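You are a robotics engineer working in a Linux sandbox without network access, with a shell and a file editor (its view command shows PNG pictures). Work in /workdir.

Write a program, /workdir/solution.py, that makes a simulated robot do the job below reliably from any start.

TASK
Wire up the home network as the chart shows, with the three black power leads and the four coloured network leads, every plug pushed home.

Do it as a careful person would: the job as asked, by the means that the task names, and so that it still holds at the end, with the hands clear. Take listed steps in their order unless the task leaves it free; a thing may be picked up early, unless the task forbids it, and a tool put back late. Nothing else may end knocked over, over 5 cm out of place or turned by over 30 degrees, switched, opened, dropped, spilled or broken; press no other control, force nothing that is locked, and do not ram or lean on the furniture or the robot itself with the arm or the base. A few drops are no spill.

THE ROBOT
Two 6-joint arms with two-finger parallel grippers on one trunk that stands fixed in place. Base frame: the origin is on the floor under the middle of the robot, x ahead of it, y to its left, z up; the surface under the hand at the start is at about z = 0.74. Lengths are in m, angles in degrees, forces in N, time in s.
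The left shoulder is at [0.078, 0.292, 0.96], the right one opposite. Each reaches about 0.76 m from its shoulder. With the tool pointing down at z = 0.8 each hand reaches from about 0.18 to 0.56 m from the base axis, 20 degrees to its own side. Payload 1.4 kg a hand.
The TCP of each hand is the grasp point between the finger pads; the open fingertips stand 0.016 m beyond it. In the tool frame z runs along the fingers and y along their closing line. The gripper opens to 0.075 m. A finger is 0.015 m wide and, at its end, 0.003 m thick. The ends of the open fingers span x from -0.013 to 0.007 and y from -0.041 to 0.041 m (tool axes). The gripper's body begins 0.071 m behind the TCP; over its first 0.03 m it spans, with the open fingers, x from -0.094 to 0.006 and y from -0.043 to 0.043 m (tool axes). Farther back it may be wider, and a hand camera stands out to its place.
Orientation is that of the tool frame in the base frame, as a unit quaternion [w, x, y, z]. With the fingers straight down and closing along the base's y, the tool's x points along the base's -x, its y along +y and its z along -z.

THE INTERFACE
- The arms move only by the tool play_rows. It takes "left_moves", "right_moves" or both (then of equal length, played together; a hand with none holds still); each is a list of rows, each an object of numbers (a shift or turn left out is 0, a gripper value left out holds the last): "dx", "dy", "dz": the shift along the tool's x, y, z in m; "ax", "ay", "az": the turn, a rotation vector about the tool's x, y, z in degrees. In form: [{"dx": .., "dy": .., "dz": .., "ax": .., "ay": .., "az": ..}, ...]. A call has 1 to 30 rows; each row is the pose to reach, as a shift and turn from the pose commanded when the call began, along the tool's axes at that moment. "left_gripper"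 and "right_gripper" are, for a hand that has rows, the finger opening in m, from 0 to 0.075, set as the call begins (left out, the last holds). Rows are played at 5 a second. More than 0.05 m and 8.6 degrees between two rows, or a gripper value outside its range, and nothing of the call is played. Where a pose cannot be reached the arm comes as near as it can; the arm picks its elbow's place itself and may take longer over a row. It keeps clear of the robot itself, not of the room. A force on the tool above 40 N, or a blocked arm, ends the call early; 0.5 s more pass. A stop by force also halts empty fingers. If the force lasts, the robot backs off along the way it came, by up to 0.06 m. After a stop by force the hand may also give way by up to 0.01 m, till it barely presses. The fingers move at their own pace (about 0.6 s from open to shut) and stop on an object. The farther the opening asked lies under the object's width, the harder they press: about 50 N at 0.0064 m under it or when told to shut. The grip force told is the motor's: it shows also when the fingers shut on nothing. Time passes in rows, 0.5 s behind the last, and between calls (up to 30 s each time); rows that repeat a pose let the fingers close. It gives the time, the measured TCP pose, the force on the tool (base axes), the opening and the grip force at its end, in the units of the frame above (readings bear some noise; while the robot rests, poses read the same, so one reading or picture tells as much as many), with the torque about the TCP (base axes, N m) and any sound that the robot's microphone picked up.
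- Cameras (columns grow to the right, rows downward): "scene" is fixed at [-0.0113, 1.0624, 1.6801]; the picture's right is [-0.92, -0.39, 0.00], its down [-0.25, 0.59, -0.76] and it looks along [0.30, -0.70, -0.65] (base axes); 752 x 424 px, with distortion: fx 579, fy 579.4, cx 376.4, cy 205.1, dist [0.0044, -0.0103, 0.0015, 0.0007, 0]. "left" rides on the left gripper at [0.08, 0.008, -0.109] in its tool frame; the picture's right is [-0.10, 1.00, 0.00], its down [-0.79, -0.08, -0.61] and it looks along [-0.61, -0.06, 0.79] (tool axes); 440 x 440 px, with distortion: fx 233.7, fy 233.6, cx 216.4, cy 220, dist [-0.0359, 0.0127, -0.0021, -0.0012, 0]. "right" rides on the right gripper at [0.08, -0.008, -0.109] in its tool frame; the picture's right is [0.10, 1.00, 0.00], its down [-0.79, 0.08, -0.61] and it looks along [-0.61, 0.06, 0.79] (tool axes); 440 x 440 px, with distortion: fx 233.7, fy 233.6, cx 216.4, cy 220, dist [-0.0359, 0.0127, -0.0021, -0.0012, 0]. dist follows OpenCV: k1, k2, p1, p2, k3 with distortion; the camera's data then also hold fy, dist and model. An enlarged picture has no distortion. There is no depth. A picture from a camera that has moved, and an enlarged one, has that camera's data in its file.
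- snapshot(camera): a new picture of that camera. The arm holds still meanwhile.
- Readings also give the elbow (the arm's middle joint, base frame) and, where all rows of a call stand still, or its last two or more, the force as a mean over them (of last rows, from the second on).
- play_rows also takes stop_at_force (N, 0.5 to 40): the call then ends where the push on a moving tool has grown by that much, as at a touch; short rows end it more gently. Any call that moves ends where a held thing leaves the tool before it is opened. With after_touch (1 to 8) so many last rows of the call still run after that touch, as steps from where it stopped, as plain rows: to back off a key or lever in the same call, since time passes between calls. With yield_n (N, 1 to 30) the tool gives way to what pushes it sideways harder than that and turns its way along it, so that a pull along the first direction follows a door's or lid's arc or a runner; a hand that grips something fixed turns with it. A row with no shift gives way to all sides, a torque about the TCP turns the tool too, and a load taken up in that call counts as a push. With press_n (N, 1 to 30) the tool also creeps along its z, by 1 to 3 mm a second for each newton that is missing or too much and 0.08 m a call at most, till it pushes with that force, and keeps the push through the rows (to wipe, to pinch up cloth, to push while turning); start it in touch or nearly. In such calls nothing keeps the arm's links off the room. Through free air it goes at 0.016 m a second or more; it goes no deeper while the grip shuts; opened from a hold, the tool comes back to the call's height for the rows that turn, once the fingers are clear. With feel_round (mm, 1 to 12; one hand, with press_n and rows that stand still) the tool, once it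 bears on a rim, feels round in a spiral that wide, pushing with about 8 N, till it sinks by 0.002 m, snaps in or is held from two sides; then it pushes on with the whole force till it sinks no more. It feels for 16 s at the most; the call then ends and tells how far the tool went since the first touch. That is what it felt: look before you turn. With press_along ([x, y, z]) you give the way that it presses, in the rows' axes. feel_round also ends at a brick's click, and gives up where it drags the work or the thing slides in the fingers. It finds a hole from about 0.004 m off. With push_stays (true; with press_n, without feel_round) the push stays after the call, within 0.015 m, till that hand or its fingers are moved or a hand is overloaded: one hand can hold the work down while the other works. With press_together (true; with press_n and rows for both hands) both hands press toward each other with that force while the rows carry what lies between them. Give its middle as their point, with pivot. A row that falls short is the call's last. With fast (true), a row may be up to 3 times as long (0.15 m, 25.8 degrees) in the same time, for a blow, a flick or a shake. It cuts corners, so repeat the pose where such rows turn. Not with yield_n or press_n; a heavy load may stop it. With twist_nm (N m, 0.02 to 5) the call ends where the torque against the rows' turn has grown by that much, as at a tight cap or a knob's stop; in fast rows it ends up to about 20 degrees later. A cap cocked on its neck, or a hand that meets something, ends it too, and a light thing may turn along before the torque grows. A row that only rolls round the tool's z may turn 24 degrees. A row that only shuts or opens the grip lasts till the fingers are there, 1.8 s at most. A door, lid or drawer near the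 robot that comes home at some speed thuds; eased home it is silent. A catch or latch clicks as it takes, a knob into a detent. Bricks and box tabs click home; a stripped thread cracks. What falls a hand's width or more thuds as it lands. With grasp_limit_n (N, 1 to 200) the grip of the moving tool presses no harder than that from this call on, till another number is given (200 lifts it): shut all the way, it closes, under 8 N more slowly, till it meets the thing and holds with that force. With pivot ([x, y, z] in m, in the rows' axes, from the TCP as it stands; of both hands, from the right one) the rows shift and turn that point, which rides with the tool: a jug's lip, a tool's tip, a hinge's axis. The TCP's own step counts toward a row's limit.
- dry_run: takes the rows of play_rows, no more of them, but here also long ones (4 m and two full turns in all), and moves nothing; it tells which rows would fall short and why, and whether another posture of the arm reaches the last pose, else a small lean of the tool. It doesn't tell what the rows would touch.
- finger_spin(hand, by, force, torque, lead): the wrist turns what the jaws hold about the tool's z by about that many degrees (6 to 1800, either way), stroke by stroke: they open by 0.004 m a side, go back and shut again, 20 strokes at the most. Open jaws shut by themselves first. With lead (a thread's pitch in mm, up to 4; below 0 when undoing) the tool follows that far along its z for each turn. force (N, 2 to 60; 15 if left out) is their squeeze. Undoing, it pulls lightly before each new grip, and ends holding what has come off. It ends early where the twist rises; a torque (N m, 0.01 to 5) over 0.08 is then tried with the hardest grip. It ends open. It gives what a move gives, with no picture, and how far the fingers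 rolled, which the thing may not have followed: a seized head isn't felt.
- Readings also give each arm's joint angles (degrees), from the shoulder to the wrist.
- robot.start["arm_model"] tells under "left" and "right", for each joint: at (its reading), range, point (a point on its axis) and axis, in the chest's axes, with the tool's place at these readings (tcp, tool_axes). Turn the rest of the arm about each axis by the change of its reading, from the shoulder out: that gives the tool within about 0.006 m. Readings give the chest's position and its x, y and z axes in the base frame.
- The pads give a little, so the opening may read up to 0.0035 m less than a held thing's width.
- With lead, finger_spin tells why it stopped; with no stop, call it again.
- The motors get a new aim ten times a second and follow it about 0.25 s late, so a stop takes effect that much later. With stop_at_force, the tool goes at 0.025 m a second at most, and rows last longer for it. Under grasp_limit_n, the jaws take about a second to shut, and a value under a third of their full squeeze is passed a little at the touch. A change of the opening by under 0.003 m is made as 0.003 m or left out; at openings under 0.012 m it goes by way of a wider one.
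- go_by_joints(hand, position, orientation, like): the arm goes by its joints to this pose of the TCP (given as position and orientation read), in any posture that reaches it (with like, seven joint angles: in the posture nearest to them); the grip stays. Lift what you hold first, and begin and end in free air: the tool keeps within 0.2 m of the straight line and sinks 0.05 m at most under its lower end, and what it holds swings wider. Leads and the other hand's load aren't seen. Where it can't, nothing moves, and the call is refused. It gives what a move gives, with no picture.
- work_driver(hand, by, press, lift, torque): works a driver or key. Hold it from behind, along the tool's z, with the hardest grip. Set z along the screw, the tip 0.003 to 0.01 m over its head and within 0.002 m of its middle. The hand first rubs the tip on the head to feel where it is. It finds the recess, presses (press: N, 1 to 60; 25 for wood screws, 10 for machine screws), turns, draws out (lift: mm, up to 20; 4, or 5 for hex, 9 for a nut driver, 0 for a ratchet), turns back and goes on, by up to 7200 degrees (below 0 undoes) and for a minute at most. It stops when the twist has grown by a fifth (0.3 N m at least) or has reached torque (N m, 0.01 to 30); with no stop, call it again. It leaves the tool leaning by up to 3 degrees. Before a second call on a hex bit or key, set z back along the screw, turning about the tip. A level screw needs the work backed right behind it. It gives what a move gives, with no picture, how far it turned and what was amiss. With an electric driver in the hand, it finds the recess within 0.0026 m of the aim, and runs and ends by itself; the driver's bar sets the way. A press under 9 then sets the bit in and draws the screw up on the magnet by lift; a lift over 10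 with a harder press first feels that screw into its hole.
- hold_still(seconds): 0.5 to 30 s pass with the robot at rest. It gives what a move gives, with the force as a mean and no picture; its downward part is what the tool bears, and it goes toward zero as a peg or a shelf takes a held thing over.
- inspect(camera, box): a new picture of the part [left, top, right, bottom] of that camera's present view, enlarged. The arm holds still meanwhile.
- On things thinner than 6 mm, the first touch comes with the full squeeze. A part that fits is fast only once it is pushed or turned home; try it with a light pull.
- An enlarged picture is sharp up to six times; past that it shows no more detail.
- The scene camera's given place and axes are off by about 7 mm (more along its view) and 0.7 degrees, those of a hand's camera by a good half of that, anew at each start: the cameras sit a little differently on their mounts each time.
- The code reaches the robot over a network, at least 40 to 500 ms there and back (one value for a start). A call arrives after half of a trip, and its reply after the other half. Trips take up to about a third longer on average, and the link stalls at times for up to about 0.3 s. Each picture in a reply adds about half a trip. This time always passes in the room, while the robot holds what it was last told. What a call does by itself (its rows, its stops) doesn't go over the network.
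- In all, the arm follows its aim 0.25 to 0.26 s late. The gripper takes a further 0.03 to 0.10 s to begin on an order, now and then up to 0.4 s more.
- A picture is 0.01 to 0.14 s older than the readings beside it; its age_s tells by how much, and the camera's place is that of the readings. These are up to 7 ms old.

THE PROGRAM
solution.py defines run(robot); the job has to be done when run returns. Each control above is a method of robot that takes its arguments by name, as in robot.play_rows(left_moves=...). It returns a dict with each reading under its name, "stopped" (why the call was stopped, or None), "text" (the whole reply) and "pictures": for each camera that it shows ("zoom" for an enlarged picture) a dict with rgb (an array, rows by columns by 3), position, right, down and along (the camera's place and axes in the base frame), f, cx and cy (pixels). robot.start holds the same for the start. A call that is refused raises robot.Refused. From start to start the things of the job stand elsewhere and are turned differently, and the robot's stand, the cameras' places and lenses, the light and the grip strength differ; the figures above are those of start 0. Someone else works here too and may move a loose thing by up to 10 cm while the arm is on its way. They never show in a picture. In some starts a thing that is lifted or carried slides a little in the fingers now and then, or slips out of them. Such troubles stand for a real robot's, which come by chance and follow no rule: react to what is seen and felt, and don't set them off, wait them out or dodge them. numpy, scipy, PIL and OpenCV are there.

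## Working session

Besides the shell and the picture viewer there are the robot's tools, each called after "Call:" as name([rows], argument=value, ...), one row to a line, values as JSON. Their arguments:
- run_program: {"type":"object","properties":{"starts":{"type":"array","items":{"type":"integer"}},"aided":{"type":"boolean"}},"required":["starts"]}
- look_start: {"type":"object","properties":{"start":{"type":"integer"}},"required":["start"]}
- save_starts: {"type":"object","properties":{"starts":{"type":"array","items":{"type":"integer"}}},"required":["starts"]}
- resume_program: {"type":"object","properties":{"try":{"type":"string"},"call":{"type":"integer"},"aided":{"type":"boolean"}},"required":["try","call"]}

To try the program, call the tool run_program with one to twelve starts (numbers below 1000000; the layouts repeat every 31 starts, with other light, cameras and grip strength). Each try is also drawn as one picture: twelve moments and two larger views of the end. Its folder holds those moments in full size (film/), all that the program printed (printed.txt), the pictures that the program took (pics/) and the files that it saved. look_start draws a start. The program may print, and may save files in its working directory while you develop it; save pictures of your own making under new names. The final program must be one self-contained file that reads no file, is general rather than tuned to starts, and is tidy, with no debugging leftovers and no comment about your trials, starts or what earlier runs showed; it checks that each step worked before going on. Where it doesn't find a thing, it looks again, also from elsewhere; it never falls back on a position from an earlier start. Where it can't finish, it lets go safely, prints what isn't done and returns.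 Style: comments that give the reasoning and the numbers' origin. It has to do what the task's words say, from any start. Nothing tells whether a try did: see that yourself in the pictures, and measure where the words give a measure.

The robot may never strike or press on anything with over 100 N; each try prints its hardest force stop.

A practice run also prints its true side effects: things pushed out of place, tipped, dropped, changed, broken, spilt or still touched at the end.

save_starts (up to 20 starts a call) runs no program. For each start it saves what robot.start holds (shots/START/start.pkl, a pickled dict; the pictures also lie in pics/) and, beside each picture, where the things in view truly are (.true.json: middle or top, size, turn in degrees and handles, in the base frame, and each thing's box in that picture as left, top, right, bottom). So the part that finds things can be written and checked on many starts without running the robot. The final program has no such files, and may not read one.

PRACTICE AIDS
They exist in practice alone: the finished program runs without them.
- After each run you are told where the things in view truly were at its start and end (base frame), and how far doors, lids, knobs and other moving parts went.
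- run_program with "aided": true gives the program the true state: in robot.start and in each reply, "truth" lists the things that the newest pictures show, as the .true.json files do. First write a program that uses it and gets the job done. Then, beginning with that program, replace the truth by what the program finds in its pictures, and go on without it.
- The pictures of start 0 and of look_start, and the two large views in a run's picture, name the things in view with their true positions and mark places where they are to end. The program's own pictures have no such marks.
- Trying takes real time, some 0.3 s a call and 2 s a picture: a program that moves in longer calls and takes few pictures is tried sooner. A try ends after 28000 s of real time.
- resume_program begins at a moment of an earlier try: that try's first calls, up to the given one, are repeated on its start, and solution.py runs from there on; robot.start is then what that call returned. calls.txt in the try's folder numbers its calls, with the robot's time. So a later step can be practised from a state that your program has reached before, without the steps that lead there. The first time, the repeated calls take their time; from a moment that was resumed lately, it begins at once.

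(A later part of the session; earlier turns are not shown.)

```bash
cd /workdir/dev; cat v.py r.py p.py
```

```text
import numpy as np, cv2
from scipy.spatial.transform import Rotation

MM = 0.001

def pose(rotation=np.eye(3), position=(0, 0, 0)):
    T = np.eye(4)
    T[:3, :3], T[:3, 3] = rotation, position
    return T

def inverse(T):
    return pose(T[:3, :3].T, -T[:3, :3].T @ T[:3, 3])

def apply(T, points):
    return np.asarray(points, float) @ T[:3, :3].T + T[:3, 3]

def turn(vector):
    return cv2.Rodrigues(np.asarray(vector, float))[0]

def turn_of(rotation):
    return Rotation.from_matrix(rotation).as_rotvec()

def unit(v):
    return v / (np.linalg.norm(v, axis=-1, keepdims=True) + 1e-12)

def sample(image, pixels):
    """Bilinear samples of an image at an array of pixels of any shape."""
    flat = np.asarray(pixels, np.float32).reshape(-1, 2)
    count = len(flat)
    flat = np.resize(flat, (-(-count // 1024), 1024, 2))
    values = cv2.remap(image, flat, None, cv2.INTER_LINEAR, borderMode=cv2.BORDER_REPLICATE)
    return values.reshape(-1, *image.shape[2:])[:count].reshape(*np.shape(pixels)[:-1], *image.shape[2:])

class Picture:
    def __init__(self, data):
        self.rgb = np.asarray(data["rgb"])
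        self.focal = np.array([data["f"], data.get("fy", data["f"])], float)
        self.centre = np.array([data["cx"], data["cy"]], float)
        self.dist = np.array(data.get("dist", np.zeros(5)), float)
        axes = np.array([data["right"], data["down"], data["along"]], float).T
        self.reported = pose(Rotation.from_matrix(axes).as_matrix(), data["position"])
        self.smooth = cv2.GaussianBlur(self.rgb.astype(np.float32) + 12, (0, 0), 0.7)
        self.log = np.log(self.smooth)
        self.free = np.ones(self.rgb.shape[:2], np.float32)
        self.free[:2] = self.free[-2:] = self.free[:, :2] = self.free[:, -2:] = 0

    def __getstate__(self):  #DEV
        return {k: (v.astype(np.uint8) if k == "free" else v) for k, v in self.__dict__.items() if k not in ("smooth", "log", "shares", "blind")}  #DEV
    def __setstate__(self, state):  #DEV
        self.__dict__.update(state); self.free = self.free.astype(np.float32)  #DEV
        self.smooth = cv2.GaussianBlur(self.rgb.astype(np.float32) + 12, (0, 0), 0.7); self.log = np.log(self.smooth)  #DEV

    def project(self, points):
        depth = np.maximum(points[..., 2], 0.01)
        x, y = points[..., 0] / depth, points[..., 1] / depth
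        k1, k2, p1, p2, _ = self.dist
        r2 = np.minimum(x * x + y * y, 4)
        radial = 1 + k1 * r2 + k2 * r2 * r2
        return np.stack([x * radial + 2 * p1 * x * y + p2 * (r2 + 2 * x * x),
                         y * radial + 2 * p2 * x * y + p1 * (r2 + 2 * y * y)], -1) * self.focal + self.centre

    def rays(self, pixels):
        flat = ((np.asarray(pixels, float) - self.centre) / self.focal).reshape(-1, 1, 2)
        flat = cv2.undistortPoints(flat, np.eye(3), self.dist).reshape(-1, 2)
        return np.c_[flat, np.ones(len(flat))]

    def sees(self, pixels):
        return sample(self.free, pixels) > 0.99

class Edges:
    """Short bits of outline: a point, the edge's direction, the way across it and the step in log colour that way."""
    def __init__(self, table=np.zeros((0, 13))):
        self.table = table
        self.point, self.along, self.across, self.step, self.weight = table[:, :3], table[:, 3:6], table[:, 6:9], table[:, 9:12], table[:, 12]
    def __add__(self, other): return Edges(np.vstack([self.table, other.table]))
    def __getitem__(self, which): return Edges(self.table[which])
    def __len__(self): return len(self.table)
    @staticmethod
    def of(point, along, across, step, weight=1.0):
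        table = np.zeros((len(point), 13))
        table[:, :3], table[:, 3:6], table[:, 6:9], table[:, 9:12], table[:, 12] = point, along, across, step, weight
        return Edges(table)
    @staticmethod
    def line(a, b, across, step, spacing, weight=1.0):
        a, b = np.array(a, float), np.array(b, float)
        n = max(1, round(np.linalg.norm(b - a) / spacing))
        return Edges.of(a + np.outer((np.arange(n) + 0.5) / n, b - a), unit(b - a), across, step, weight)
    def seen(self, picture, T):
        """Pixels and normals in the picture; T takes the model into the camera's frame."""
        pixel = picture.project(apply(T, self.point))
        along = unit(picture.project(apply(T, self.point + 1e-4 * self.along)) - pixel)
        normal = along[:, ::-1] * [1, -1]
        side = ((picture.project(apply(T, self.point + 1e-4 * self.across)) - pixel) * normal).sum(1)
        return pixel, normal * np.where(side < 0, -1, 1)[:, None]

def find_edges(picture, pixel, normal, step, reach):
    """For each edge, the offset along its normal of the best colour step within reach, and that step's strength."""
    offsets = np.arange(-np.ceil(reach) - 2.5, np.ceil(reach) + 2.6, 0.5)
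    along = normal[:, ::-1] * [1, -1]
    grid = pixel[:, None, None] + offsets[None, :, None, None] * normal[:, None, None] + np.arange(-1, 2)[None, None, :, None] * along[:, None, None]
    profile = sample(picture.smooth, grid).mean(2)
    rise, level, offsets = profile[:, 2:] - profile[:, :-2], profile[:, 1:-1], offsets[1:-1]
    slope = np.einsum("nkc,nc->nk", rise / level, step)
    peak = np.zeros_like(slope)
    peak[:, 3:-3] = (slope * (slope >= np.roll(slope, 1, 1)) * (slope > np.roll(slope, -1, 1)) * (slope > 0))[:, 3:-3]
    rows = np.arange(len(slope))
    best = np.clip(np.argmax(peak * np.exp(-0.5 * (offsets / reach) ** 2), 1), 3, len(offsets) - 4)
    strength = peak[rows, best]
    # A relative step peaks on the dark side of a blurred edge, so the place is taken from the plain step.
    plain = np.einsum("nkc,nc->nk", rise, step / level[rows, best])
    best = best - 2 + np.argmax(plain[rows[:, None], best[:, None] + np.arange(-2, 3)], 1)
    l, m, r = (plain[rows, best + k] for k in (-1, 0, 1))
    return offsets[best] + np.clip(0.25 * (r - l) / np.maximum(2 * m - l - r, 1e-6), -0.5, 0.5), strength

LIGHT = np.ones(3) / 3
WOOD = np.array([0.8, 0, -0.8])

def nudge(T, twist, about):
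    """T after a small turn (first three) about a point of the camera's frame and a shift (last three)."""
    R = turn(twist[:3])
    return pose(R, about - R @ about + twist[3:]) @ T

def twist_between(T, start, about):
    change = T @ inverse(start)
    return np.r_[turn_of(change[:3, :3]), apply(change, about) - about]

def search(picture, edges, poses, reach, faint=0.04):
    """The best of the poses, each also tried shifted over the picture by up to reach pixels."""
    kinds, kind = np.unique(np.round(np.abs(unit(edges.step)), 1), axis=0, return_inverse=True)
    maps = {}
    def response(k, sign, sector):
        if (k, sign, sector) not in maps:
            first = np.flatnonzero(kind == k)[0]
            step = edges.step[first] * signs[first] * sign
            channel = picture.log @ step.astype(np.float32)
            dy, dx = np.gradient(channel)
            a = sector * np.pi / 8
            across, along = dx * np.cos(a) + dy * np.sin(a), dx * np.sin(a) - dy * np.cos(a)
            value = across / (np.hypot(across, 1.5 * along) + faint) * picture.free
            maps[k, sign, sector] = np.pad(cv2.GaussianBlur(value.astype(np.float32), (0, 0), 0.8), 2 * reach)
        return maps[k, sign, sector]
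    signs = np.sign(edges.step[:, 0] + 1e-9)
    best = (-np.inf,)
    height, width = picture.free.shape
    for T in poses:
        pixel, normal = edges.seen(picture, T)
        sector = np.round(np.arctan2(normal[:, 1], normal[:, 0]) * 8 / np.pi).astype(int)
        sector = (sector + 8 * (signs < 0)) % 16
        score = np.zeros((2 * reach + 1, 2 * reach + 1), np.float32)
        corner = np.round(pixel).astype(int) + reach
        inside = (corner >= 0).all(1) & (corner < [width + 2 * reach, height + 2 * reach]).all(1)
        for i in np.flatnonzero(inside):
            x, y = corner[i]
            score += edges.weight[i] * response(kind[i], 1, sector[i])[y:y + 2 * reach + 1, x:x + 2 * reach + 1]
        _, top, _, where = cv2.minMaxLoc(score)
        if top > best[0]:
            best = (top, T, np.array(where) - reach, pixel, inside)
    _, T, shift, pixel, inside = best
    return T, pixel + shift, inside

def jacobian(picture, points, about):
    """How the pixels of points (camera frame) move with a twist about a point."""
    base = picture.project(points)
    moves = [np.cross(axis, points - about) for axis in np.eye(3)] + list(np.eye(3))
    return np.stack([(picture.project(points + 1e-5 * m) - base) / 1e-5 for m in moves], -1)

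def align(pictures, edges, T, stiffness, about, reaches, guess=None, swell=0.0):
    """Pose (model to camera) at which the edges lie on colour steps. stiffness is the 6x6 prior on the twist from T.
    swell (pixels) is how much thicker or thinner than the model blur may make the whole outline look."""
    start, twist = T, np.zeros(6) if guess is None else twist_between(guess, T, about)
    for reach in reaches:
        T = nudge(start, twist, about)
        rows, offsets, weights, tried = [], [], [], 0
        for picture in pictures:
            pixel, normal = edges.seen(picture, T)
            ok = picture.sees(pixel)
            if ok.any():
                offset, strength = find_edges(picture, pixel[ok], normal[ok], edges.step[ok], reach)
                rows.append(np.einsum("nk,nkj->nj", normal[ok], jacobian(picture, apply(T, edges.point[ok]), about + twist[3:])))
                offsets.append(offset)
                weights.append(edges.weight[ok] * np.clip(strength / 0.03 - 1, 0, 1))
                tried += edges.weight[ok].sum()
        if not rows:
            return T, 0, 0, np.zeros((6, 6))
        J, offset, weight = np.vstack(rows), np.concatenate(offsets), np.concatenate(weights)
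        misfit = offset
        for scale in (reach / 1.5, reach / 3, reach / 3, reach / 4):
            w = weight / (1 + (misfit / scale) ** 2) ** 2
            common = w * swell ** 2 / (0.5 + w.sum() * swell ** 2)
            weighted = J.T * w - np.outer(J.T @ w, common)
            information = weighted @ J
            step = np.linalg.solve(information + stiffness, weighted @ offset - stiffness @ twist)
            misfit = offset - J @ step
            misfit = misfit - common @ misfit
        twist = twist + step
    hits = (weight * (abs(misfit) < 0.5 * reach)).sum()
    return nudge(start, twist, about), hits, hits / tried, information
from v import *

PORTS = dict(zip(["modem LAN", "modem 9V", "router 12V", "router WAN", "router LAN1", "router LAN2", "backup 9V", "backup 12V", "backup 5V",
                  "switch 5V", "switch 1", "switch 2", "switch 3", "wall STUDY", "wall LOFT"],
                 MM * np.array([313, 273, 212, 172, 132, 90, 35, -3, -41, -98, -136, -174, -212, -271, -313])))
PORT_Z, BOARD_Z, TOP_Z, BOARD_Y, BOARD_X = 45 * MM, 26.6 * MM, 70 * MM, 360 * MM, 5.5 * MM
WHITE, BLACK, NAVY, BROWN = (0.3, 0), (-1.2, 0), (-0.8, -0.6), (-0.5, 0.8)
DEVICES = {"modem": (338, 244, WHITE), "router": (234, 68, BLACK), "backup": (58, -64, WHITE), "switch": (-74, -236, NAVY), "wall": (-246, -338, WHITE)}

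def port_edges(name):
    y, dark = PORTS[name], DEVICES[name.split()[0]][2] != WHITE
    edges, middle = Edges(), np.array([0, y, PORT_Z])
    for grow, step in ([(-0.25 * MM, LIGHT), (1.05 * MM, -LIGHT)] if dark else [(0, LIGHT)]):
        if name.endswith("V"):
            a = np.arange(12) * np.pi / 6
            out = np.c_[0 * a, np.cos(a), np.sin(a)]
            edges += Edges.of(middle + out * (3.15 * MM + grow), np.cross(out, [1, 0, 0]), out, step)
        else:
            for out, half, run in (([0, 1, 0], 6.4, [0, 0, 3.5]), ([0, 0, 1], 4.5, [0, 5, 0])):
                for side in (-1, 1):
                    at = middle + side * np.array(out) * (half * MM + grow)
                    edges += Edges.line(at - MM * np.array(run), at + MM * np.array(run), side * np.array(out), step, 2.4 * MM)
    return edges

def frame_edges():
    edges = Edges.line([BOARD_X, -BOARD_Y, 0], [BOARD_X, BOARD_Y, 0], [0, 0, 1], WOOD, 6 * MM, 0.5)
    for side in (-1, 1):
        edges += Edges.line([BOARD_X, side * BOARD_Y, 2 * MM], [BOARD_X, side * BOARD_Y, 22 * MM], [0, -side, 0], WOOD, 4 * MM, 0.5)
    for left, right, look in DEVICES.values():
        a, b = (left - 4) * MM, (right + 4) * MM
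        edges += Edges.line([2 * MM, a, BOARD_Z], [2 * MM, b, BOARD_Z], [0, 0, -1], WOOD, 6 * MM, 0.5)
        edges += Edges.line([1.75 * MM, a, 68.3 * MM], [1.75 * MM, b, 68.3 * MM], [0, 0, 1], LIGHT, 6 * MM, 0.3)
    return edges

def rack_patches():
    points, looks = [], []
    for y in np.arange(-372, 373, 8.0):
        device = [look for left, right, look in DEVICES.values() if right < y < left]
        rows = [(-8, 0, WHITE)]
        if abs(y) < 357: rows += [(5, 6, BROWN), (5, 16, BROWN)]
        else: rows += [(0, 6, WHITE), (0, 18, WHITE)]
        if device: rows += [(0, 34, device[0]), (0, 53, device[0]), (10, 70, np.add(device[0], (0.3, 0))), (40, 70, np.add(device[0], (0.3, 0)))]
        points += [(x, y, z) for x, z, _ in rows]
        looks += [look for _, _, look in rows]
    return np.array(points) * MM, np.array(looks, float)

def rack_likeness(picture, poses, stride=1):
    points, looks = (a[::stride] for a in rack_patches())
    image = np.dstack([picture.log @ LIGHT.astype(np.float32), picture.log[..., 0] - picture.log[..., 2], picture.free])
    values = sample(image, picture.project((np.einsum("nij,mj->nmi", poses[:, :3, :3], points) + poses[:, None, :3, 3]).astype(np.float32)))
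    seen = (values[..., 2:] > 0.99).astype(np.float32)
    count = seen.sum(1, keepdims=True) + 1e-6
    a, b = ((v - (v * seen).sum(1, keepdims=True) / count) * seen for v in (values[..., :2], looks[None].astype(np.float32)))
    a, b = a * np.float32([1, 1.5]), b * np.float32([1, 1.5])
    return (a * b).sum((1, 2)) / np.sqrt((a * a).sum((1, 2)) * (b * b).sum((1, 2)) + 1e-6) * (count[:, 0, 0] / len(points)) ** 0.25

def locate_rack(picture, T, spread, about, seed):
    """The pose (rack to camera) that looks most like the picture, among random twists from T with that covariance."""
    rng, root = np.random.default_rng(seed), np.linalg.cholesky(spread)
    def poses(x):
        twists, moves = x @ root.T, np.tile(np.eye(4), (len(x), 1, 1))
        moves[:, :3, :3] = Rotation.from_rotvec(twists[:, :3]).as_matrix()
        moves[:, :3, 3] = about - moves[:, :3, :3] @ about + twists[:, 3:]
        return moves @ T
    x = rng.normal(size=(5000, 6))
    for shrink in (0.3, 0.2, 0.12, 0.08, 0.05, 0.03, 0):
        score = rack_likeness(picture, poses(x), 3 if shrink > 0.15 else 1) - 0.002 * (x ** 2).sum(1)
        best = x[np.argsort(-score)[:25]]
        x = np.vstack([best, np.repeat(best, 25, 0) + shrink * rng.normal(size=(625, 6))])
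    return poses(best[:1])[0]

FINGER_Z = MM * np.array([17.3, 15, 12, 6, 0, -8, -15, -25, -35, -45])
FINGER_OUT = MM * np.array([2.4, 2.94, 3.49, 4.48, 5.52, 6.74, 8.61, 12.81, 16.82, 20.89])
FINGER_BACK = MM * np.array([6.0, 6.07, 6.1, 6.2, 6.3, 6.4, 6.5, 6.6, 6.7, 6.87])
FINGER_FRONT = MM * np.array([-5.2, -6.9, -9.45, -15, -19.8, -24.7, -29.1, -35.9, -50, -65])
PAD = 0.38 * MM

def finger_edges(gap):
    edges = Edges()
    for side in (-1, 1):
        outer = np.c_[FINGER_BACK, side * (gap / 2 + PAD + FINGER_OUT), FINGER_Z]
        inner = np.c_[FINGER_FRONT, np.full(10, side * (gap / 2 + PAD)), FINGER_Z]
        for k in range(1, 9):
            edges += Edges.line(outer[k], outer[k + 1], [0, side, 0], LIGHT, 2.5 * MM)
            if k < 7 and gap > 0.04:
                edges += Edges.line(inner[k], inner[k + 1], [0, -side, 0], LIGHT, 3 * MM)
        edges += Edges.of(MM * np.array([[5.07, 0, 17.3]] * 2) + np.outer(gap / 2 + PAD + MM * np.array([1, 1.6]), [0, side, 0]), [0, 1, 0], [0, 0, 1], LIGHT, 2)
    return edges

def mask_hand(picture, mount, gap, margin):
    hidden = np.zeros(picture.free.shape, np.uint8)
    def fill(points):
        pixels = picture.project(apply(inverse(mount), points))
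        cv2.fillConvexPoly(hidden, cv2.convexHull(np.round(np.clip(pixels, -3000, 3000)).astype(np.int32)), 1)
    z, out, front = np.r_[FINGER_Z, -0.06], np.r_[FINGER_OUT, 0.027], np.r_[FINGER_FRONT, -0.09]
    for side in (-1, 1):
        rings = [[(x, side * (gap / 2 + PAD + y), h) for x in (0.0065, f) for y in (0, o)] for h, o, f in zip(z, out, front)]
        for a, b in zip(rings, rings[1:]):
            fill(np.array(a + b))
    fill(np.array([(x, y, h) for x in (0.008, -0.09) for y in (-0.06, 0.06) for h in (-0.055, -0.12)]))
    size = 2 * int(margin * picture.focal[0] / 0.14) + 1
    picture.free[cv2.dilate(hidden, cv2.getStructuringElement(cv2.MORPH_ELLIPSE, (size, size))) > 0] = 0

RACK = sum((port_edges(n) for n in PORTS), frame_edges())
def fit_rack(picture, T, wide=False, edges=RACK):
    about = apply(T, [0, np.clip(inverse(T)[1, 3], -0.3, 0.3), PORT_Z])
    scale = picture.focal[0] / 234
    tries = [nudge(T, np.r_[0, 0, r, about * k], about) for r in (np.arange(-3, 4) * 0.015 if wide else (-0.012, 0, 0.012)) for k in ((-0.06, -0.04, -0.02, 0, 0.02, 0.04, 0.06) if wide else (-0.02, 0, 0.02))]
    best, pixel, inside = search(picture, edges, tries, 22 if wide else 10)
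    J = jacobian(picture, apply(best, edges.point[inside]), about).reshape(-1, 6)
    prior = np.diag([1 / 0.03 ** 2] * 3 + [1 / 0.01 ** 2] * 3)
    shift = (pixel - edges.seen(picture, best)[0])[inside].ravel()
    best = nudge(best, np.linalg.solve(J.T @ J + 30 * prior, J.T @ shift), about)
    return align([picture], edges, T, 0.25 * prior, about, [3, 2.5, 2, 1.5, 1.5], guess=best)

def draw(picture, sets, up=2, gamma=0.7):
    im = cv2.resize((255 * (picture.rgb / 255.) ** gamma).astype(np.uint8), None, fx=up, fy=up, interpolation=cv2.INTER_CUBIC)
    for edges, T, colour in sets:
        px = edges.seen(picture, T)[0]
        for q, ok in zip(px, picture.sees(px)):
            x, y = np.round((q + .5) * up - .5).astype(int)
            if ok: im[y:y + 1 + (up > 1), x:x + 1 + (up > 1)] = colour
    return im

from r import *

HUES = {"red": np.array([1, -0.5, -0.5]), "yellow": np.array([0.5, 0.5, -1]), "green": np.array([-0.6, 1, -0.4]),
        "blue": np.array([-0.9, -0.1, 1]), "black": -LIGHT}

def block(x0, x1, half_y, half_z, bevel=0):
    half, middle = np.array([(x1 - x0) / 2, half_y, half_z]), np.array([(x0 + x1) / 2, 0, 0])
    signs = np.array([(a, b, c) for a in (-1, 1) for b in (-1, 1) for c in (-1, 1)])
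    return MM * np.vstack([middle + signs * (half - bevel * (1 - axis)) for axis in np.eye(3)])

def cone(x0, x1, r0, r1):
    a = np.arange(16) * np.pi / 8
    return MM * np.vstack([np.c_[np.full(16, x), r * np.cos(a), r * np.sin(a)] for x, r in ((x0, r0), (x1, r1))])

NET0 = np.array([23.5, 7, 6, 2.3, 11.7, 4.6, 3.05, 13, 5.5, 4.0])
PWR0 = np.array([23.5, 6, 6, 2.3, 11.7, 4.6, 3.05, 9, 2.5, 2.5])
def plug_parts(colour, m=None):
    if m is None: m = PWR0 if colour == "black" else NET0
    nose = cone(0, m[7], m[8], m[8]) if colour == "black" else block(0, m[7], m[8], m[9])
    return [cone(-m[0] - m[4], -m[0], m[6], m[5]), block(-m[0], 0, m[1], m[2], m[3]), nose]

def inside(polygon, pixels, margin=0.0):
    """Whether pixels lie in a convex polygon (in the order that cv2.convexHull gives), by more than margin."""
    run = unit(np.roll(polygon, -1, 0) - polygon)
    offset = pixels[:, None] - polygon
    return ((run[:, 0] * offset[..., 1] - run[:, 1] * offset[..., 0]) > margin).all(1)

def outline(parts, picture, T, spacing):
    """For each convex part: samples of its silhouette (vertex indices, fraction), and its polygon."""
    result = []
    for part in parts:
        pixels = picture.project(apply(T, part))
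        hull = cv2.convexHull(pixels.astype(np.float32), returnPoints=False).ravel()
        a, b = hull, np.roll(hull, -1)
        ends = np.cumsum(np.linalg.norm(pixels[b] - pixels[a], axis=1))
        at = np.arange(spacing / 2, ends[-1], spacing)
        k = np.searchsorted(ends, at)
        starts = np.r_[0, ends[:-1]]
        result.append((a[k], b[k], ((at - starts[k]) / (ends[k] - starts[k]))[:, None], pixels[hull]))
    return result

def plug_edges(colour, picture, T, spacing=2.5, m=None, keep=None):
    parts = plug_parts(colour, m)
    lines = outline(parts, picture, T, spacing)
    edges = Edges()
    from_front = inverse(T)[0, 3] > 0
    for i, (part, (a, b, f, _)) in enumerate(zip(parts, lines)):
        point = part[a] + f * (part[b] - part[a])
        pixel = picture.project(apply(T, point))
        if i < 2:
            ok = ~inside(lines[1 - i][3], pixel, -0.7)
            if from_front: ok &= ~inside(lines[2][3], pixel, -0.7)
            if i == 0: ok &= part[a, 0] != part[b, 0]
            step, weight = HUES[colour], 1
        else:
            ok = ~inside(lines[1][3], pixel, -1.5)
            step, weight = (-LIGHT if colour == "black" else LIGHT), 0.3
        edges += Edges.of(point[ok], unit(part[b] - part[a])[ok], (part.mean(0) - point)[ok], step, weight)
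        if keep is not None: keep.append((i, a[ok], b[ok], f[ok]))
    return edges

PLUG_MIDDLE = np.array([-12 * MM, 0, 0])

def doubt(roll, pitch, yaw, along, across, up):
    """A plug's covariance in its own axes, from degrees and millimetres."""
    return np.diag(np.r_[np.radians([roll, pitch, yaw]), MM * np.array([along, across, up])] ** 2)

def fit_plug(picture, T, colour, spread, reach=0, turns=(0,)):
    """Plug to camera from a guess T and its covariance; also the new covariance and the share of the outline that was found."""
    about, axes = apply(T, PLUG_MIDDLE), np.kron(np.eye(2), T[:3, :3])
    stiffness = 0.5 * axes @ np.linalg.inv(spread) @ axes.T
    scale = picture.focal[0] / np.linalg.norm(about) * MM
    guess, edges = T, plug_edges(colour, picture, T, max(2.5, scale))
    if reach:
        best, pixel, inside = search(picture, edges, [nudge(T, np.r_[T[:3, 2] * a, 0, 0, 0], about) for a in turns], int(reach / MM * scale), 0.3)
        if inside.any():
            J = jacobian(picture, apply(best, edges.point[inside]), about).reshape(-1, 6)
            shift = (pixel - edges.seen(picture, best)[0])[inside].ravel()
            guess = nudge(best, np.linalg.solve(J.T @ J + 30 * stiffness, J.T @ shift), about)
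    for size in (1.5, 1.0, 0.6):
        edges = plug_edges(colour, picture, guess, max(2.5, 0.7 * scale))
        guess, _, share, information = align([picture], edges, T, 4 * stiffness, about, [max(1.5, size * scale)] * 2, guess, 0.25 * scale)
    return guess, 0.5 * axes.T @ np.linalg.inv(stiffness + information / 4) @ axes, share

def rolled(plug, angle):
    return plug @ pose(turn([angle, 0, 0]))

def find_latch(picture, T, colour):
    """A network plug's grey latch reaches back over its coloured body. Gives the roll from T at which such a stripe shows, or None."""
    hue, angles = unit(HUES[colour] - HUES[colour].mean()), np.radians(np.arange(-60, 61, 3))
    def tint(points):
        return sample(picture.log, picture.project(points)) @ hue
    sideways = 2.4 * MM * unit(np.cross(T[:3, 0], T[:3, 3]))
    latch = np.array([apply(rolled(T, angle), LATCH) for angle in angles])
    body = np.median(tint(apply(T, np.outer(np.linspace(-20, -8, 7), [MM, 0, 0]))))
    stripe = np.mean(np.minimum(tint(latch + sideways), tint(latch - sideways)) - tint(latch), 1) / max(body, 0.3)
    if DEBUG_LATCH is not None: DEBUG_LATCH.append(stripe.max())  #DEV
    return angles[stripe.argmax()] if stripe.max() > 0.35 else None

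LATCH = MM * np.array([(-6, 0, 8.8), (-7, 0, 9.1), (-8, 0, 9.4)])
DEBUG_LATCH = None  #DEV

def contrast(picture, T, colour):
    """The mean step in colour across a plug's outline; a black plug's shadow has the same shape, but a smaller step."""
    edges = plug_edges(colour, picture, T)
    pixel, normal = edges.seen(picture, T)
    steps = ((sample(picture.log, pixel + 2 * normal) - sample(picture.log, pixel - 2 * normal)) * edges.step).sum(1)
    return np.mean(steps * edges.weight * picture.sees(pixel))

def fit_lying_plug(picture, T, colour, spread, reach, rolls):
    """As fit_plug, for a plug that the twist in its cable may have rolled by one of these angles (degrees)."""
    fits = [fit_plug(picture, rolled(T, np.radians(roll)), colour, spread, reach, (-0.12, 0, 0.12)) for roll in rolls]
    return fits[np.argmax([contrast(picture, fit[0], colour) + 0.03 * (roll == 0) for fit, roll in zip(fits, rolls)])]

def fit_held_plug(picture, T, colour, spread):
    """As fit_plug, for a plug between the pads. If it isn't where it is expected, it has slid or tipped between them."""
    fits = [fit_plug(picture, T, colour, spread + doubt(0.5, 2, 0.5, 0.7, 0.3, 0.7), 3 * MM)]
    if fits[0][2] < 0.8:
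        for pitch in np.radians([-30, -20, -10, 0, 10, 20]):
            tipped = nudge(T, np.r_[T[:3, 1] * pitch, 0, 0, 0], apply(T, PLUG_MIDDLE))
            fits.append(fit_plug(picture, tipped, colour, spread + doubt(1, 5, 1, 5, 0.3, 2.5), 7 * MM))
    return max(fits, key=lambda fit: fit[2] + 0.1 * (fit is fits[0]))
```

```bash
cd /workdir/dev; cat k.py; cat d.py
```

```text
from p import *

SIDES = ("left", "right")
JOINTS = [0, 1, 3, 4, 5, 6]

def twist_pose(twist):
    return pose(turn(twist[:3]), twist[3:])

def tool_pose(position, yaw=0.0, lean=0.0, roll=0.0):
    """The tool pointing down, then leaned so that the fingers point ahead, then turned about the vertical (degrees)."""
    return pose(Rotation.from_euler("ZXY", [yaw, roll, -lean], degrees=True).as_matrix() @ np.diag([-1.0, 1.0, -1.0]), position)

def shifted(T, x=0.0, y=0.0, z=0.0):
    return pose(position=(x, y, z)) @ T

class Chain:
    def __init__(self, model, chest):
        self.at = np.radians(model["at"])[JOINTS]
        self.range = np.radians(model["range"])[JOINTS]
        self.range[2, 0] = np.radians(42)
        self.points = np.array(model["point"])[JOINTS] + chest
        self.axes = unit(np.array(model["axis"])[JOINTS])
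        self.tool = pose(Rotation.from_matrix(np.array(model["tool_axes"]).T).as_matrix(), np.array(model["tcp"]) + chest)

    def joints(self, q):
        T, points, axes = np.eye(4), [], []
        for point, axis, angle in zip(self.points, self.axes, q - self.at):
            points.append(apply(T, point))
            axes.append(T[:3, :3] @ axis)
            R = turn(axis * angle)
            T = T @ pose(R, point - R @ point)
        return T @ self.tool, np.array(points), np.array(axes)

    def forward(self, q):
        T, points, axes = self.joints(q)
        return T, np.vstack([axes.T, np.cross(axes, T[:3, 3] - points).T])

    def clearance(self, q):
        """How far the hand (its camera and a ball round its body) is from where the robot stops it: a bar across the trunk's front
        and the upper arm. The sizes follow the limits that dry_run reports."""
        T, points, _ = self.joints(q)
        hand = apply(T, [(0.091, 0, -0.124), (-0.033, 0, -0.048)])
        gaps = []
        for a, b in (np.array([(0.123, -0.4, 0.829), (0.123, 0.4, 0.829)]), points[1:3]):
            nearest = a + np.outer(np.clip((hand - a) @ (b - a) / ((b - a) @ (b - a)), 0, 1), b - a)
            gaps.append(np.linalg.norm(hand - nearest, axis=1) - [0.057, 0.115])
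        return np.min(gaps)

    def solve(self, target, q):
        """Joint angles near q that come closest to the target, and whether they reach it."""
        for _ in range(40):
            T, J = self.forward(q)
            error = twist_between(target, T, T[:3, 3])
            if np.abs(error).max() < 1e-5:
                return q, True
            step = np.linalg.solve(J.T @ J + 1e-5 * np.eye(6), J.T @ error)
            q = q + step / max(1, np.abs(step).max() / 0.4)
        return q, False

    def room(self, q):
        """The least distance of a joint from its end."""
        return np.minimum(q - self.range[:, 0], self.range[:, 1] - q).min()

class Belief:
    """Kalman filter: the rack's place (x, y, z, yaw) and per arm 6 joint offsets, 6 passing errors, 6 errors of the camera's mount."""
    PASSING = np.array([0.003] * 3 + [0.8 * MM] * 3)

    def __init__(self):
        self.reset()

    def reset(self):
        arm = np.r_[[0.025] * 3, [0.045] * 3, self.PASSING, [0.006] * 3, 3 * MM, 3 * MM, 4.5 * MM]
        self.x = np.r_[0.52, 0.04, 0.738, np.zeros(37)]
        self.P = np.diag(np.r_[0.08, 0.1, 0.007, 0.1, arm, arm] ** 2)

    def rack(self, x=None):
        x = self.x if x is None else x
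        return pose(turn([0, 0, x[3]]), x[:3])

    def fade(self, first, share):
        part = slice(first, first + 6)
        self.x[part] *= share
        self.P[part] *= share
        self.P[:, part] *= share
        self.P[part, part] += (1 - share ** 2) * np.diag(self.PASSING ** 2)

    def slope(self, model, about):
        T = model(self.x)
        return np.array([twist_between(model(self.x + 1e-6 * e), T, about) for e in np.eye(len(self.x))]).T * 1e6

    def update(self, H, information, pull):
        gain = self.P @ H.T @ np.linalg.inv(np.eye(len(H)) + information @ H @ self.P @ H.T)
        self.x = self.x + gain @ pull
        self.P = self.P - gain @ information @ H @ self.P
        self.P = (self.P + self.P.T) / 2

    def observe(self, model, about, pictures, edges, reaches, guess, least, rough=1.0):
        """Fits the edges, whose pose in the camera is model(x), and takes the fit in if it is a good one."""
        noise, floor = 0.5, rough ** 2 * np.diag([0.001 ** 2] * 3 + [(0.2 * MM) ** 2] * 3)
        T, H = model(self.x), self.slope(model, about)
        spread = H @ self.P @ H.T + floor
        stiffness = noise ** 2 * np.linalg.inv(4 * spread)
        fitted, hits, share, information = align(pictures, edges, T, stiffness, about, reaches, guess)
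        twist = twist_between(fitted, T, about)
        surprise = twist @ np.linalg.solve(spread, twist)
        good = hits > 20 and share > least and surprise < 40
        if DEBUG: print(f"   observe hits {hits:.0f} share {share:.2f} surprise {surprise:.1f} {np.round(np.degrees(twist[:3]),2)} {np.round(twist[3:]*1e3,1)} {good}")
        if good:
            limit = np.linalg.inv(noise ** 2 * np.eye(6) + information @ floor)
            self.update(H, limit @ information, limit @ (information + stiffness) @ twist)
        return good

DEBUG = False

class Trouble(Exception):
    """A step didn't go as planned; the hand lets go and the job is looked at afresh."""

JOINT_STIFFNESS = np.array([350, 350, 350, 20, 20, 20.0])
TRAVEL_Z = 0.11

class Arm:
    def __init__(self, robot, side, belief):
        self.robot, self.side, self.belief = robot, side, belief
        self.sign = 1 if side == "left" else -1
        self.first = 4 + 18 * SIDES.index(side)
        self.chain = Chain(robot.start["arm_model"][side], np.array(robot.start["chest position"]))
        self.reading, self.sounds, self.posture = None, [], list(robot.start[side + "_joint angles"])
        self.read(robot.start)
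        self.told_mount = inverse(self.reading) @ Picture(robot.start["pictures"][side]).reported

    def read(self, reply):
        w, x, y, z = reply[self.side + "_orientation"]
        reading = pose(Rotation.from_quat([x, y, z, w]).as_matrix(), reply[self.side + "_position"])
        if self.reading is not None:
            moved = twist_between(reading, self.reading, self.reading[:3, 3])
            self.belief.fade(self.first + 6, np.exp(-np.linalg.norm(moved[3:]) / 0.25 - np.linalg.norm(moved[:3]) / 0.8))
        self.reading, self.reply = reading, reply
        self.q = np.radians(reply[self.side + "_joint angles"])[JOINTS]
        self.gap, self.force = reply[self.side + "_finger_gap"], np.array(reply[self.side + "_force"])

    def mount(self, x=None):
        x = self.belief.x if x is None else x
        return pose(position=x[self.first + 15:self.first + 18]) @ self.told_mount @ pose(turn(x[self.first + 12:self.first + 15]))

    def tool(self, x=None):
        """The tool's true pose in the rack's frame."""
        x = self.belief.x if x is None else x
        offsets, passing = x[self.first:self.first + 6], x[self.first + 6:self.first + 12]
        bend = self.chain.forward(self.q + offsets)[0] @ inverse(self.chain.forward(self.q)[0])
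        return inverse(self.belief.rack(x)) @ bend @ self.reading @ twist_pose(passing)

    def camera(self, x=None):
        return self.tool(x) @ self.mount(x)

    def reading_for(self, target):
        """What the motors read when the tool truly stands at the target."""
        offsets, passing = self.belief.x[self.first:self.first + 6], self.belief.x[self.first + 6:self.first + 12]
        true = self.belief.rack() @ target @ inverse(twist_pose(passing))
        q, _ = self.chain.solve(true, self.q + offsets)
        return self.chain.forward(q - offsets)[0] @ inverse(self.chain.forward(q)[0]) @ true

    def play(self, goals, step=0.035, grip=None, gently=False):
        """Passes through poses that are given from the tool's present one, in rows of at most step and 7.5 degrees."""
        poses = [np.eye(4)]
        for goal in goals:
            last = poses[-1]
            rotation, shift = turn_of(last[:3, :3].T @ goal[:3, :3]), goal[:3, 3] - last[:3, 3]
            count = int(max(np.linalg.norm(shift) / step, np.linalg.norm(rotation) / 0.13)) + 1
            poses += [pose(last[:3, :3] @ turn(rotation * k / count), last[:3, 3] + shift * k / count) for k in range(1, count + 1)]
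        for first in range(0, len(poses) - 1, 30):
            moves = [inverse(poses[first]) @ T for T in poses[first + 1:first + 31]]
            rows = [dict(zip(("dx", "dy", "dz", "ax", "ay", "az"), map(float, np.r_[T[:3, 3], np.degrees(turn_of(T[:3, :3]))]))) for T in moves]
            options = {self.side + "_moves": rows}
            if grip is not None:
                options[self.side + "_gripper"] = float(grip)
            if gently:
                options["stop_at_force"] = 20
            reply = self.ask(self.robot.play_rows, **options)
            self.read(reply)
            if reply["stopped"] or "out of reach" in reply["text"]:
                raise Trouble(reply["stopped"] or "the arm fell short of its aim")

    def ask(self, control, **arguments):
        reply = control(**arguments)
        if reply.get("heard"):
            self.sounds.append(str(reply["heard"]))
        return reply

    def heard(self, sound):
        return any(sound in text for text in self.sounds)

    def grip(self, gap):
        self.play([np.eye(4)] * 3, grip=gap)

    def go(self, *targets, **options):
        goals = [inverse(self.reading) @ self.reading_for(target) for target in targets]
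        self.play(goals + goals[-1:], **options)

    def set_down(self, path):
        self.go(*path[:-1], step=0.015)
        self.go(path[-1], step=0.015, gently=True)

    def reaches(self, *targets):
        """Whether the arm can pass these poses one after the other."""
        offsets, q = self.belief.x[self.first:self.first + 6], self.q
        for target in targets:
            q, solved = self.chain.solve(self.belief.rack() @ target, q + offsets)
            q = q - offsets
            if not solved or self.chain.room(q) < 0.04 or self.chain.clearance(q) < 0.005:
                return False
        return True

    def travel(self, target, **options):
        """To the target by way of a height that clears the rack and the leads; the way bulges where the straight one can't be taken."""
        start, end = (shifted(T, z=max(0, TRAVEL_Z - T[2, 3])) for T in (self.tool(), target))
        twist = twist_between(end, start, start[:3, 3])
        ways = [[shifted(nudge(start, share * twist, start[:3, 3]), x, 0, z) for share in (0.2, 0.4, 0.6, 0.8)]
                for x, z in ((0, 0), (0.04, 0), (-0.04, 0), (0, 0.05), (0.08, 0.02))]
        self.go(start, *next((way for way in ways if self.reaches(*way)), []), end, target, **options)

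    def swing(self, target):
        """To the target by the joints, in the posture of the start."""
        goal = self.reading_for(target)
        self.read(self.ask(self.robot.go_by_joints, hand=self.side, position=goal[:3, 3].tolist(), like=self.posture,
                           orientation=np.roll(Rotation.from_matrix(goal[:3, :3]).as_quat(), 1).tolist()))

    def settle(self, target, tolerance, tries=6):
        """Friction makes small moves fall short or jump, so the miss (mm along the rack's axes) is taken out bit by bit."""
        for _ in range(tries):
            miss, tool = self.miss(target), self.tool()
            if (np.abs(miss[3:]) < MM * np.array(tolerance)).all() and np.abs(miss[:3]).max() < 0.03 or np.linalg.norm(self.force) > 12:
                break
            self.go(nudge(tool, -0.6 * miss, tool[:3, 3]))

    def loaded(self, target, point, force):
        """The command under which the soft joints hold the tool at the target while a point of it pushes ahead with that force."""
        goal = self.reading_for(target)
        q, _ = self.chain.solve(goal @ inverse(self.reading) @ self.chain.forward(self.q)[0], self.q)
        T, J = self.chain.forward(q)
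        push = self.belief.rack()[:3, 0] * force
        give = J.T @ np.r_[np.cross(T[:3, :3] @ point, push), push] / JOINT_STIFFNESS
        return goal @ inverse(T) @ self.chain.forward(q + give)[0]

    def miss(self, target, point=(0, 0, 0)):
        tool = self.tool()
        return twist_between(tool, target, apply(target, point))

    def snapshot(self, margin=2 * MM):
        picture = Picture(self.ask(self.robot.snapshot, camera=self.side)["pictures"][self.side])
        self.wide = picture
        self.reading = picture.reported @ inverse(self.told_mount)
        if margin: mask_hand(picture, self.mount(), self.gap, margin)
        return picture

    def zoom(self, point, half, margin=1 * MM):
        """An enlarged picture round a point of the rack's frame, about half (m) to each side of it."""
        local = apply(inverse(self.camera()), point)
        size = self.wide.free.shape[0]
        reach = int(np.clip(half / np.linalg.norm(local) * self.wide.focal[0], size / 12, size / 2 - 1))
        x, y = np.clip(np.round(self.wide.project(local)), reach, size - reach)
        picture = Picture(self.ask(self.robot.inspect, camera=self.side, box=[int(x - reach), int(y - reach), int(x + reach), int(y + reach)])["pictures"]["zoom"])
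        if margin: mask_hand(picture, self.mount(), self.gap, margin)
        return picture

    def see_fingers(self):
        pictures = [self.snapshot(0)]
        edges, model = finger_edges(self.gap), lambda x: inverse(self.mount(x))
        T = model(self.belief.x)
        about = T[:3, 3]
        best, _, _ = found = search(pictures[0], edges, [nudge(T, np.r_[0, 0, 0, about * k], about) for k in np.arange(-3, 4) * 0.02], 16)
        shift = (found[1] - edges.seen(pictures[0], best)[0]).mean(0) / pictures[0].focal * best[2, 3]
        guess = nudge(best, np.r_[0, 0, 0, shift, 0], about)
        pictures.append(self.zoom(apply(self.tool(), [0, 0, -0.008]), 0.052, 0))
        guess = align(pictures[:1], edges, T, np.diag([1 / 0.007 ** 2] * 3 + [1 / 0.004 ** 2] * 3), about, [3, 2], guess)[0]
        return self.belief.observe(model, about, pictures, edges, [3, 2, 1.5, 1.5], guess, 0.6)

    def see_rack(self, pictures, edges=RACK, guess=None, rough=1.0):
        model = lambda x: inverse(self.camera(x))
        return self.belief.observe(model, self.facing(), pictures, edges, (3, 2.5, 2, 1.5), guess, 0.5, rough)

    def facing(self):
        """The point of the rack in front of the camera, in the camera's frame."""
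        return apply(inverse(self.camera()), [0, np.clip(self.camera()[1, 3], -0.3, 0.3), PORT_Z])

    def find_rack(self, rough=1.0):
        """Looks for the rack in all the places where the filter allows it to be."""
        picture, model = self.snapshot(4 * MM), lambda x: inverse(self.camera(x))
        T, H = model(self.belief.x), self.belief.slope(model, self.facing())
        spread = 1.5 * H @ self.belief.P @ H.T + np.diag([0.005] * 3 + [0.002] * 3) ** 2
        for seed in range(3):
            found = locate_rack(picture, T, spread, self.facing(), seed)
            guess = max((fit_rack(picture, start, wide) for start, wide in ((found, False), (found, True), (T, False))), key=lambda fit: fit[1])[0]
            if self.see_rack([picture], guess=guess, rough=rough):
                return True
        return False
"""Development wrapper: notes, pictures, checkpoints."""
from j import *
from h import Logged, checkpoint, restore
import p as P
P.DEBUG_LATCH=[]; SCENE=False
import pickle, time, glob, os, traceback
np.set_printoptions(suppress=True,linewidth=200,precision=2)
def fmt(T): return f"({T[0,3]*1e3:.0f},{T[1,3]*1e3:.0f},{T[2,3]*1e3:.0f}|{np.degrees(plug_angles(T)[0]):.0f},{np.degrees(plug_angles(T)[1]):.0f})"
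def fine(T): return f"{np.round(T[:3,3]*1e3,1)}{np.round(np.degrees(plug_angles(T)),1)}"
def ortho(pics,z=0.004,res=1.0):
    X,Y=np.meshgrid(np.arange(40,-340,-res)*MM,np.arange(480,-480,-res)*MM,indexing='ij'); P=np.dstack([X,Y,0*X+z]); out=np.zeros(X.shape+(3,),np.float32); best=np.full(X.shape,1e9)
    for p in pics:
        L=apply(inverse(p.camera),P); px=p.project(L); d=np.linalg.norm(L,axis=2)+10*~p.sees(px)
        m=d<best; out[m]=sample(p.rgb,px)[m]; best[m]=d[m]
    return (255*(out/255)**0.75).astype(np.uint8)
def px(P): return np.c_[480-np.atleast_2d(P)[:,1]*1e3,40-np.atleast_2d(P)[:,0]*1e3].round().astype(np.int32)
BGR={'red':(0,0,255),'yellow':(0,255,255),'green':(0,255,0),'blue':(255,128,0),'black':(255,0,255)}
def overview(job):
    im=ortho([v.picture for v in job.views.values()])[...,::-1].copy()
    for l in job.leads:
        for T,port in zip(l.plugs,l.ports):
            u,v=px(apply(T,[[0,0,0],[-0.035,0,0]])); cv2.arrowedLine(im,tuple(v),tuple(u),(255,255,0) if port else (255,255,255),1)
        for q in px(l.course[::2]): im[max(q[1],0):q[1]+1,max(q[0],0):q[0]+1]=BGR[l.colour] if l.colour=='black' else (255,255,255)
    return im
class Dev(Job):
    def note(s,*w):
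        line=f'#{getattr(s.robot,"n",0)} '+' '.join(fmt(x) if isinstance(x,np.ndarray) and x.shape==(4,4) else str(x).replace('np.float64','').replace('np.float32','') for x in w)
        open('notes.txt','a').write(line+'\n') if s.robot else print(line)
    def show(s,kind,*a):
        if s.robot is None: return
        if kind=='survey': cv2.imwrite(f'top_{s.robot.n:04d}.jpg',overview(s))
        if kind in ('held','lying'): pickle.dump(a,open(f'{kind}_{s.robot.n:04d}.pkl','wb'))
        if kind=='checkpoint': checkpoint(s.robot,s)
        if kind=='scene' and SCENE:
            if not hasattr(s,'scene'): s.scene=Picture(s.robot.snapshot(camera='scene')['pictures']['scene'])
            p=s.scene; at=a[0].tool()[:3,3]*[0.5,1,0]+[-0.08,0,0.08]; L=apply(inverse(p.reported)@s.belief.rack(),at); c=p.project(L); r=0.17/np.linalg.norm(L)*p.focal[0]
            c=np.clip(c,r,[752-r,424-r]); cv2.imwrite(f'scene_{s.robot.n:04d}.jpg',cv2.resize(s.robot.inspect(camera='scene',box=[int(c[0]-r),int(c[1]-r),int(c[0]+r),int(c[1]+r)])['pictures']['zoom']['rgb'][...,::-1],(360,360)))
        if kind=='plug':
            arm,z,colour,T,share=a
            cv2.imwrite(f'plug_{s.robot.n:04d}.jpg',draw(z,[(plug_edges(colour,z,T,6),T,(255,255,255))],1)[...,::-1])
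            s.note('  plug',fine(arm.camera()@T),'hand',fine(hold(35,0.02)@arm.mount()@T),round(share,2))
def revive(robot,run,n):
    job=restore(robot,run,n); job.__class__=Dev
    for k,v in dict(sweeps=0,upright={'black'},ghosts=[],setbacks=0).items(): job.__dict__.setdefault(k,v)
    for a in job.arms: a.__dict__.setdefault('posture',[20*a.sign,3,0,90,85,90,20])
    return job
def run(robot,resume=None,steps=None):
    robot=Logged(robot); t0=time.time()
    if resume: job=revive(robot,*resume)
    else:
        job=Dev(robot); job.begin()
    try:
        if steps:
            for i in range(steps):
                job.survey(); checkpoint(robot,job)
                try: job.step()
                except Trouble as e: job.note('TROUBLE',e); job.forget_all()
        else: job.work()
        job.survey(); job.find(); job.park(job.out)
    except Exception: job.note(traceback.format_exc())
    job.note('END',len(job.filled()),round(time.time()-t0),round(time.process_time())); t=open('notes.txt').read(); print('END',len(job.filled()),*[f'{k} {t.count(k)}' for k in ('TROUBLE','POP','LOOSE','FLIP','laid','failed','Traceback') if k in t])
```

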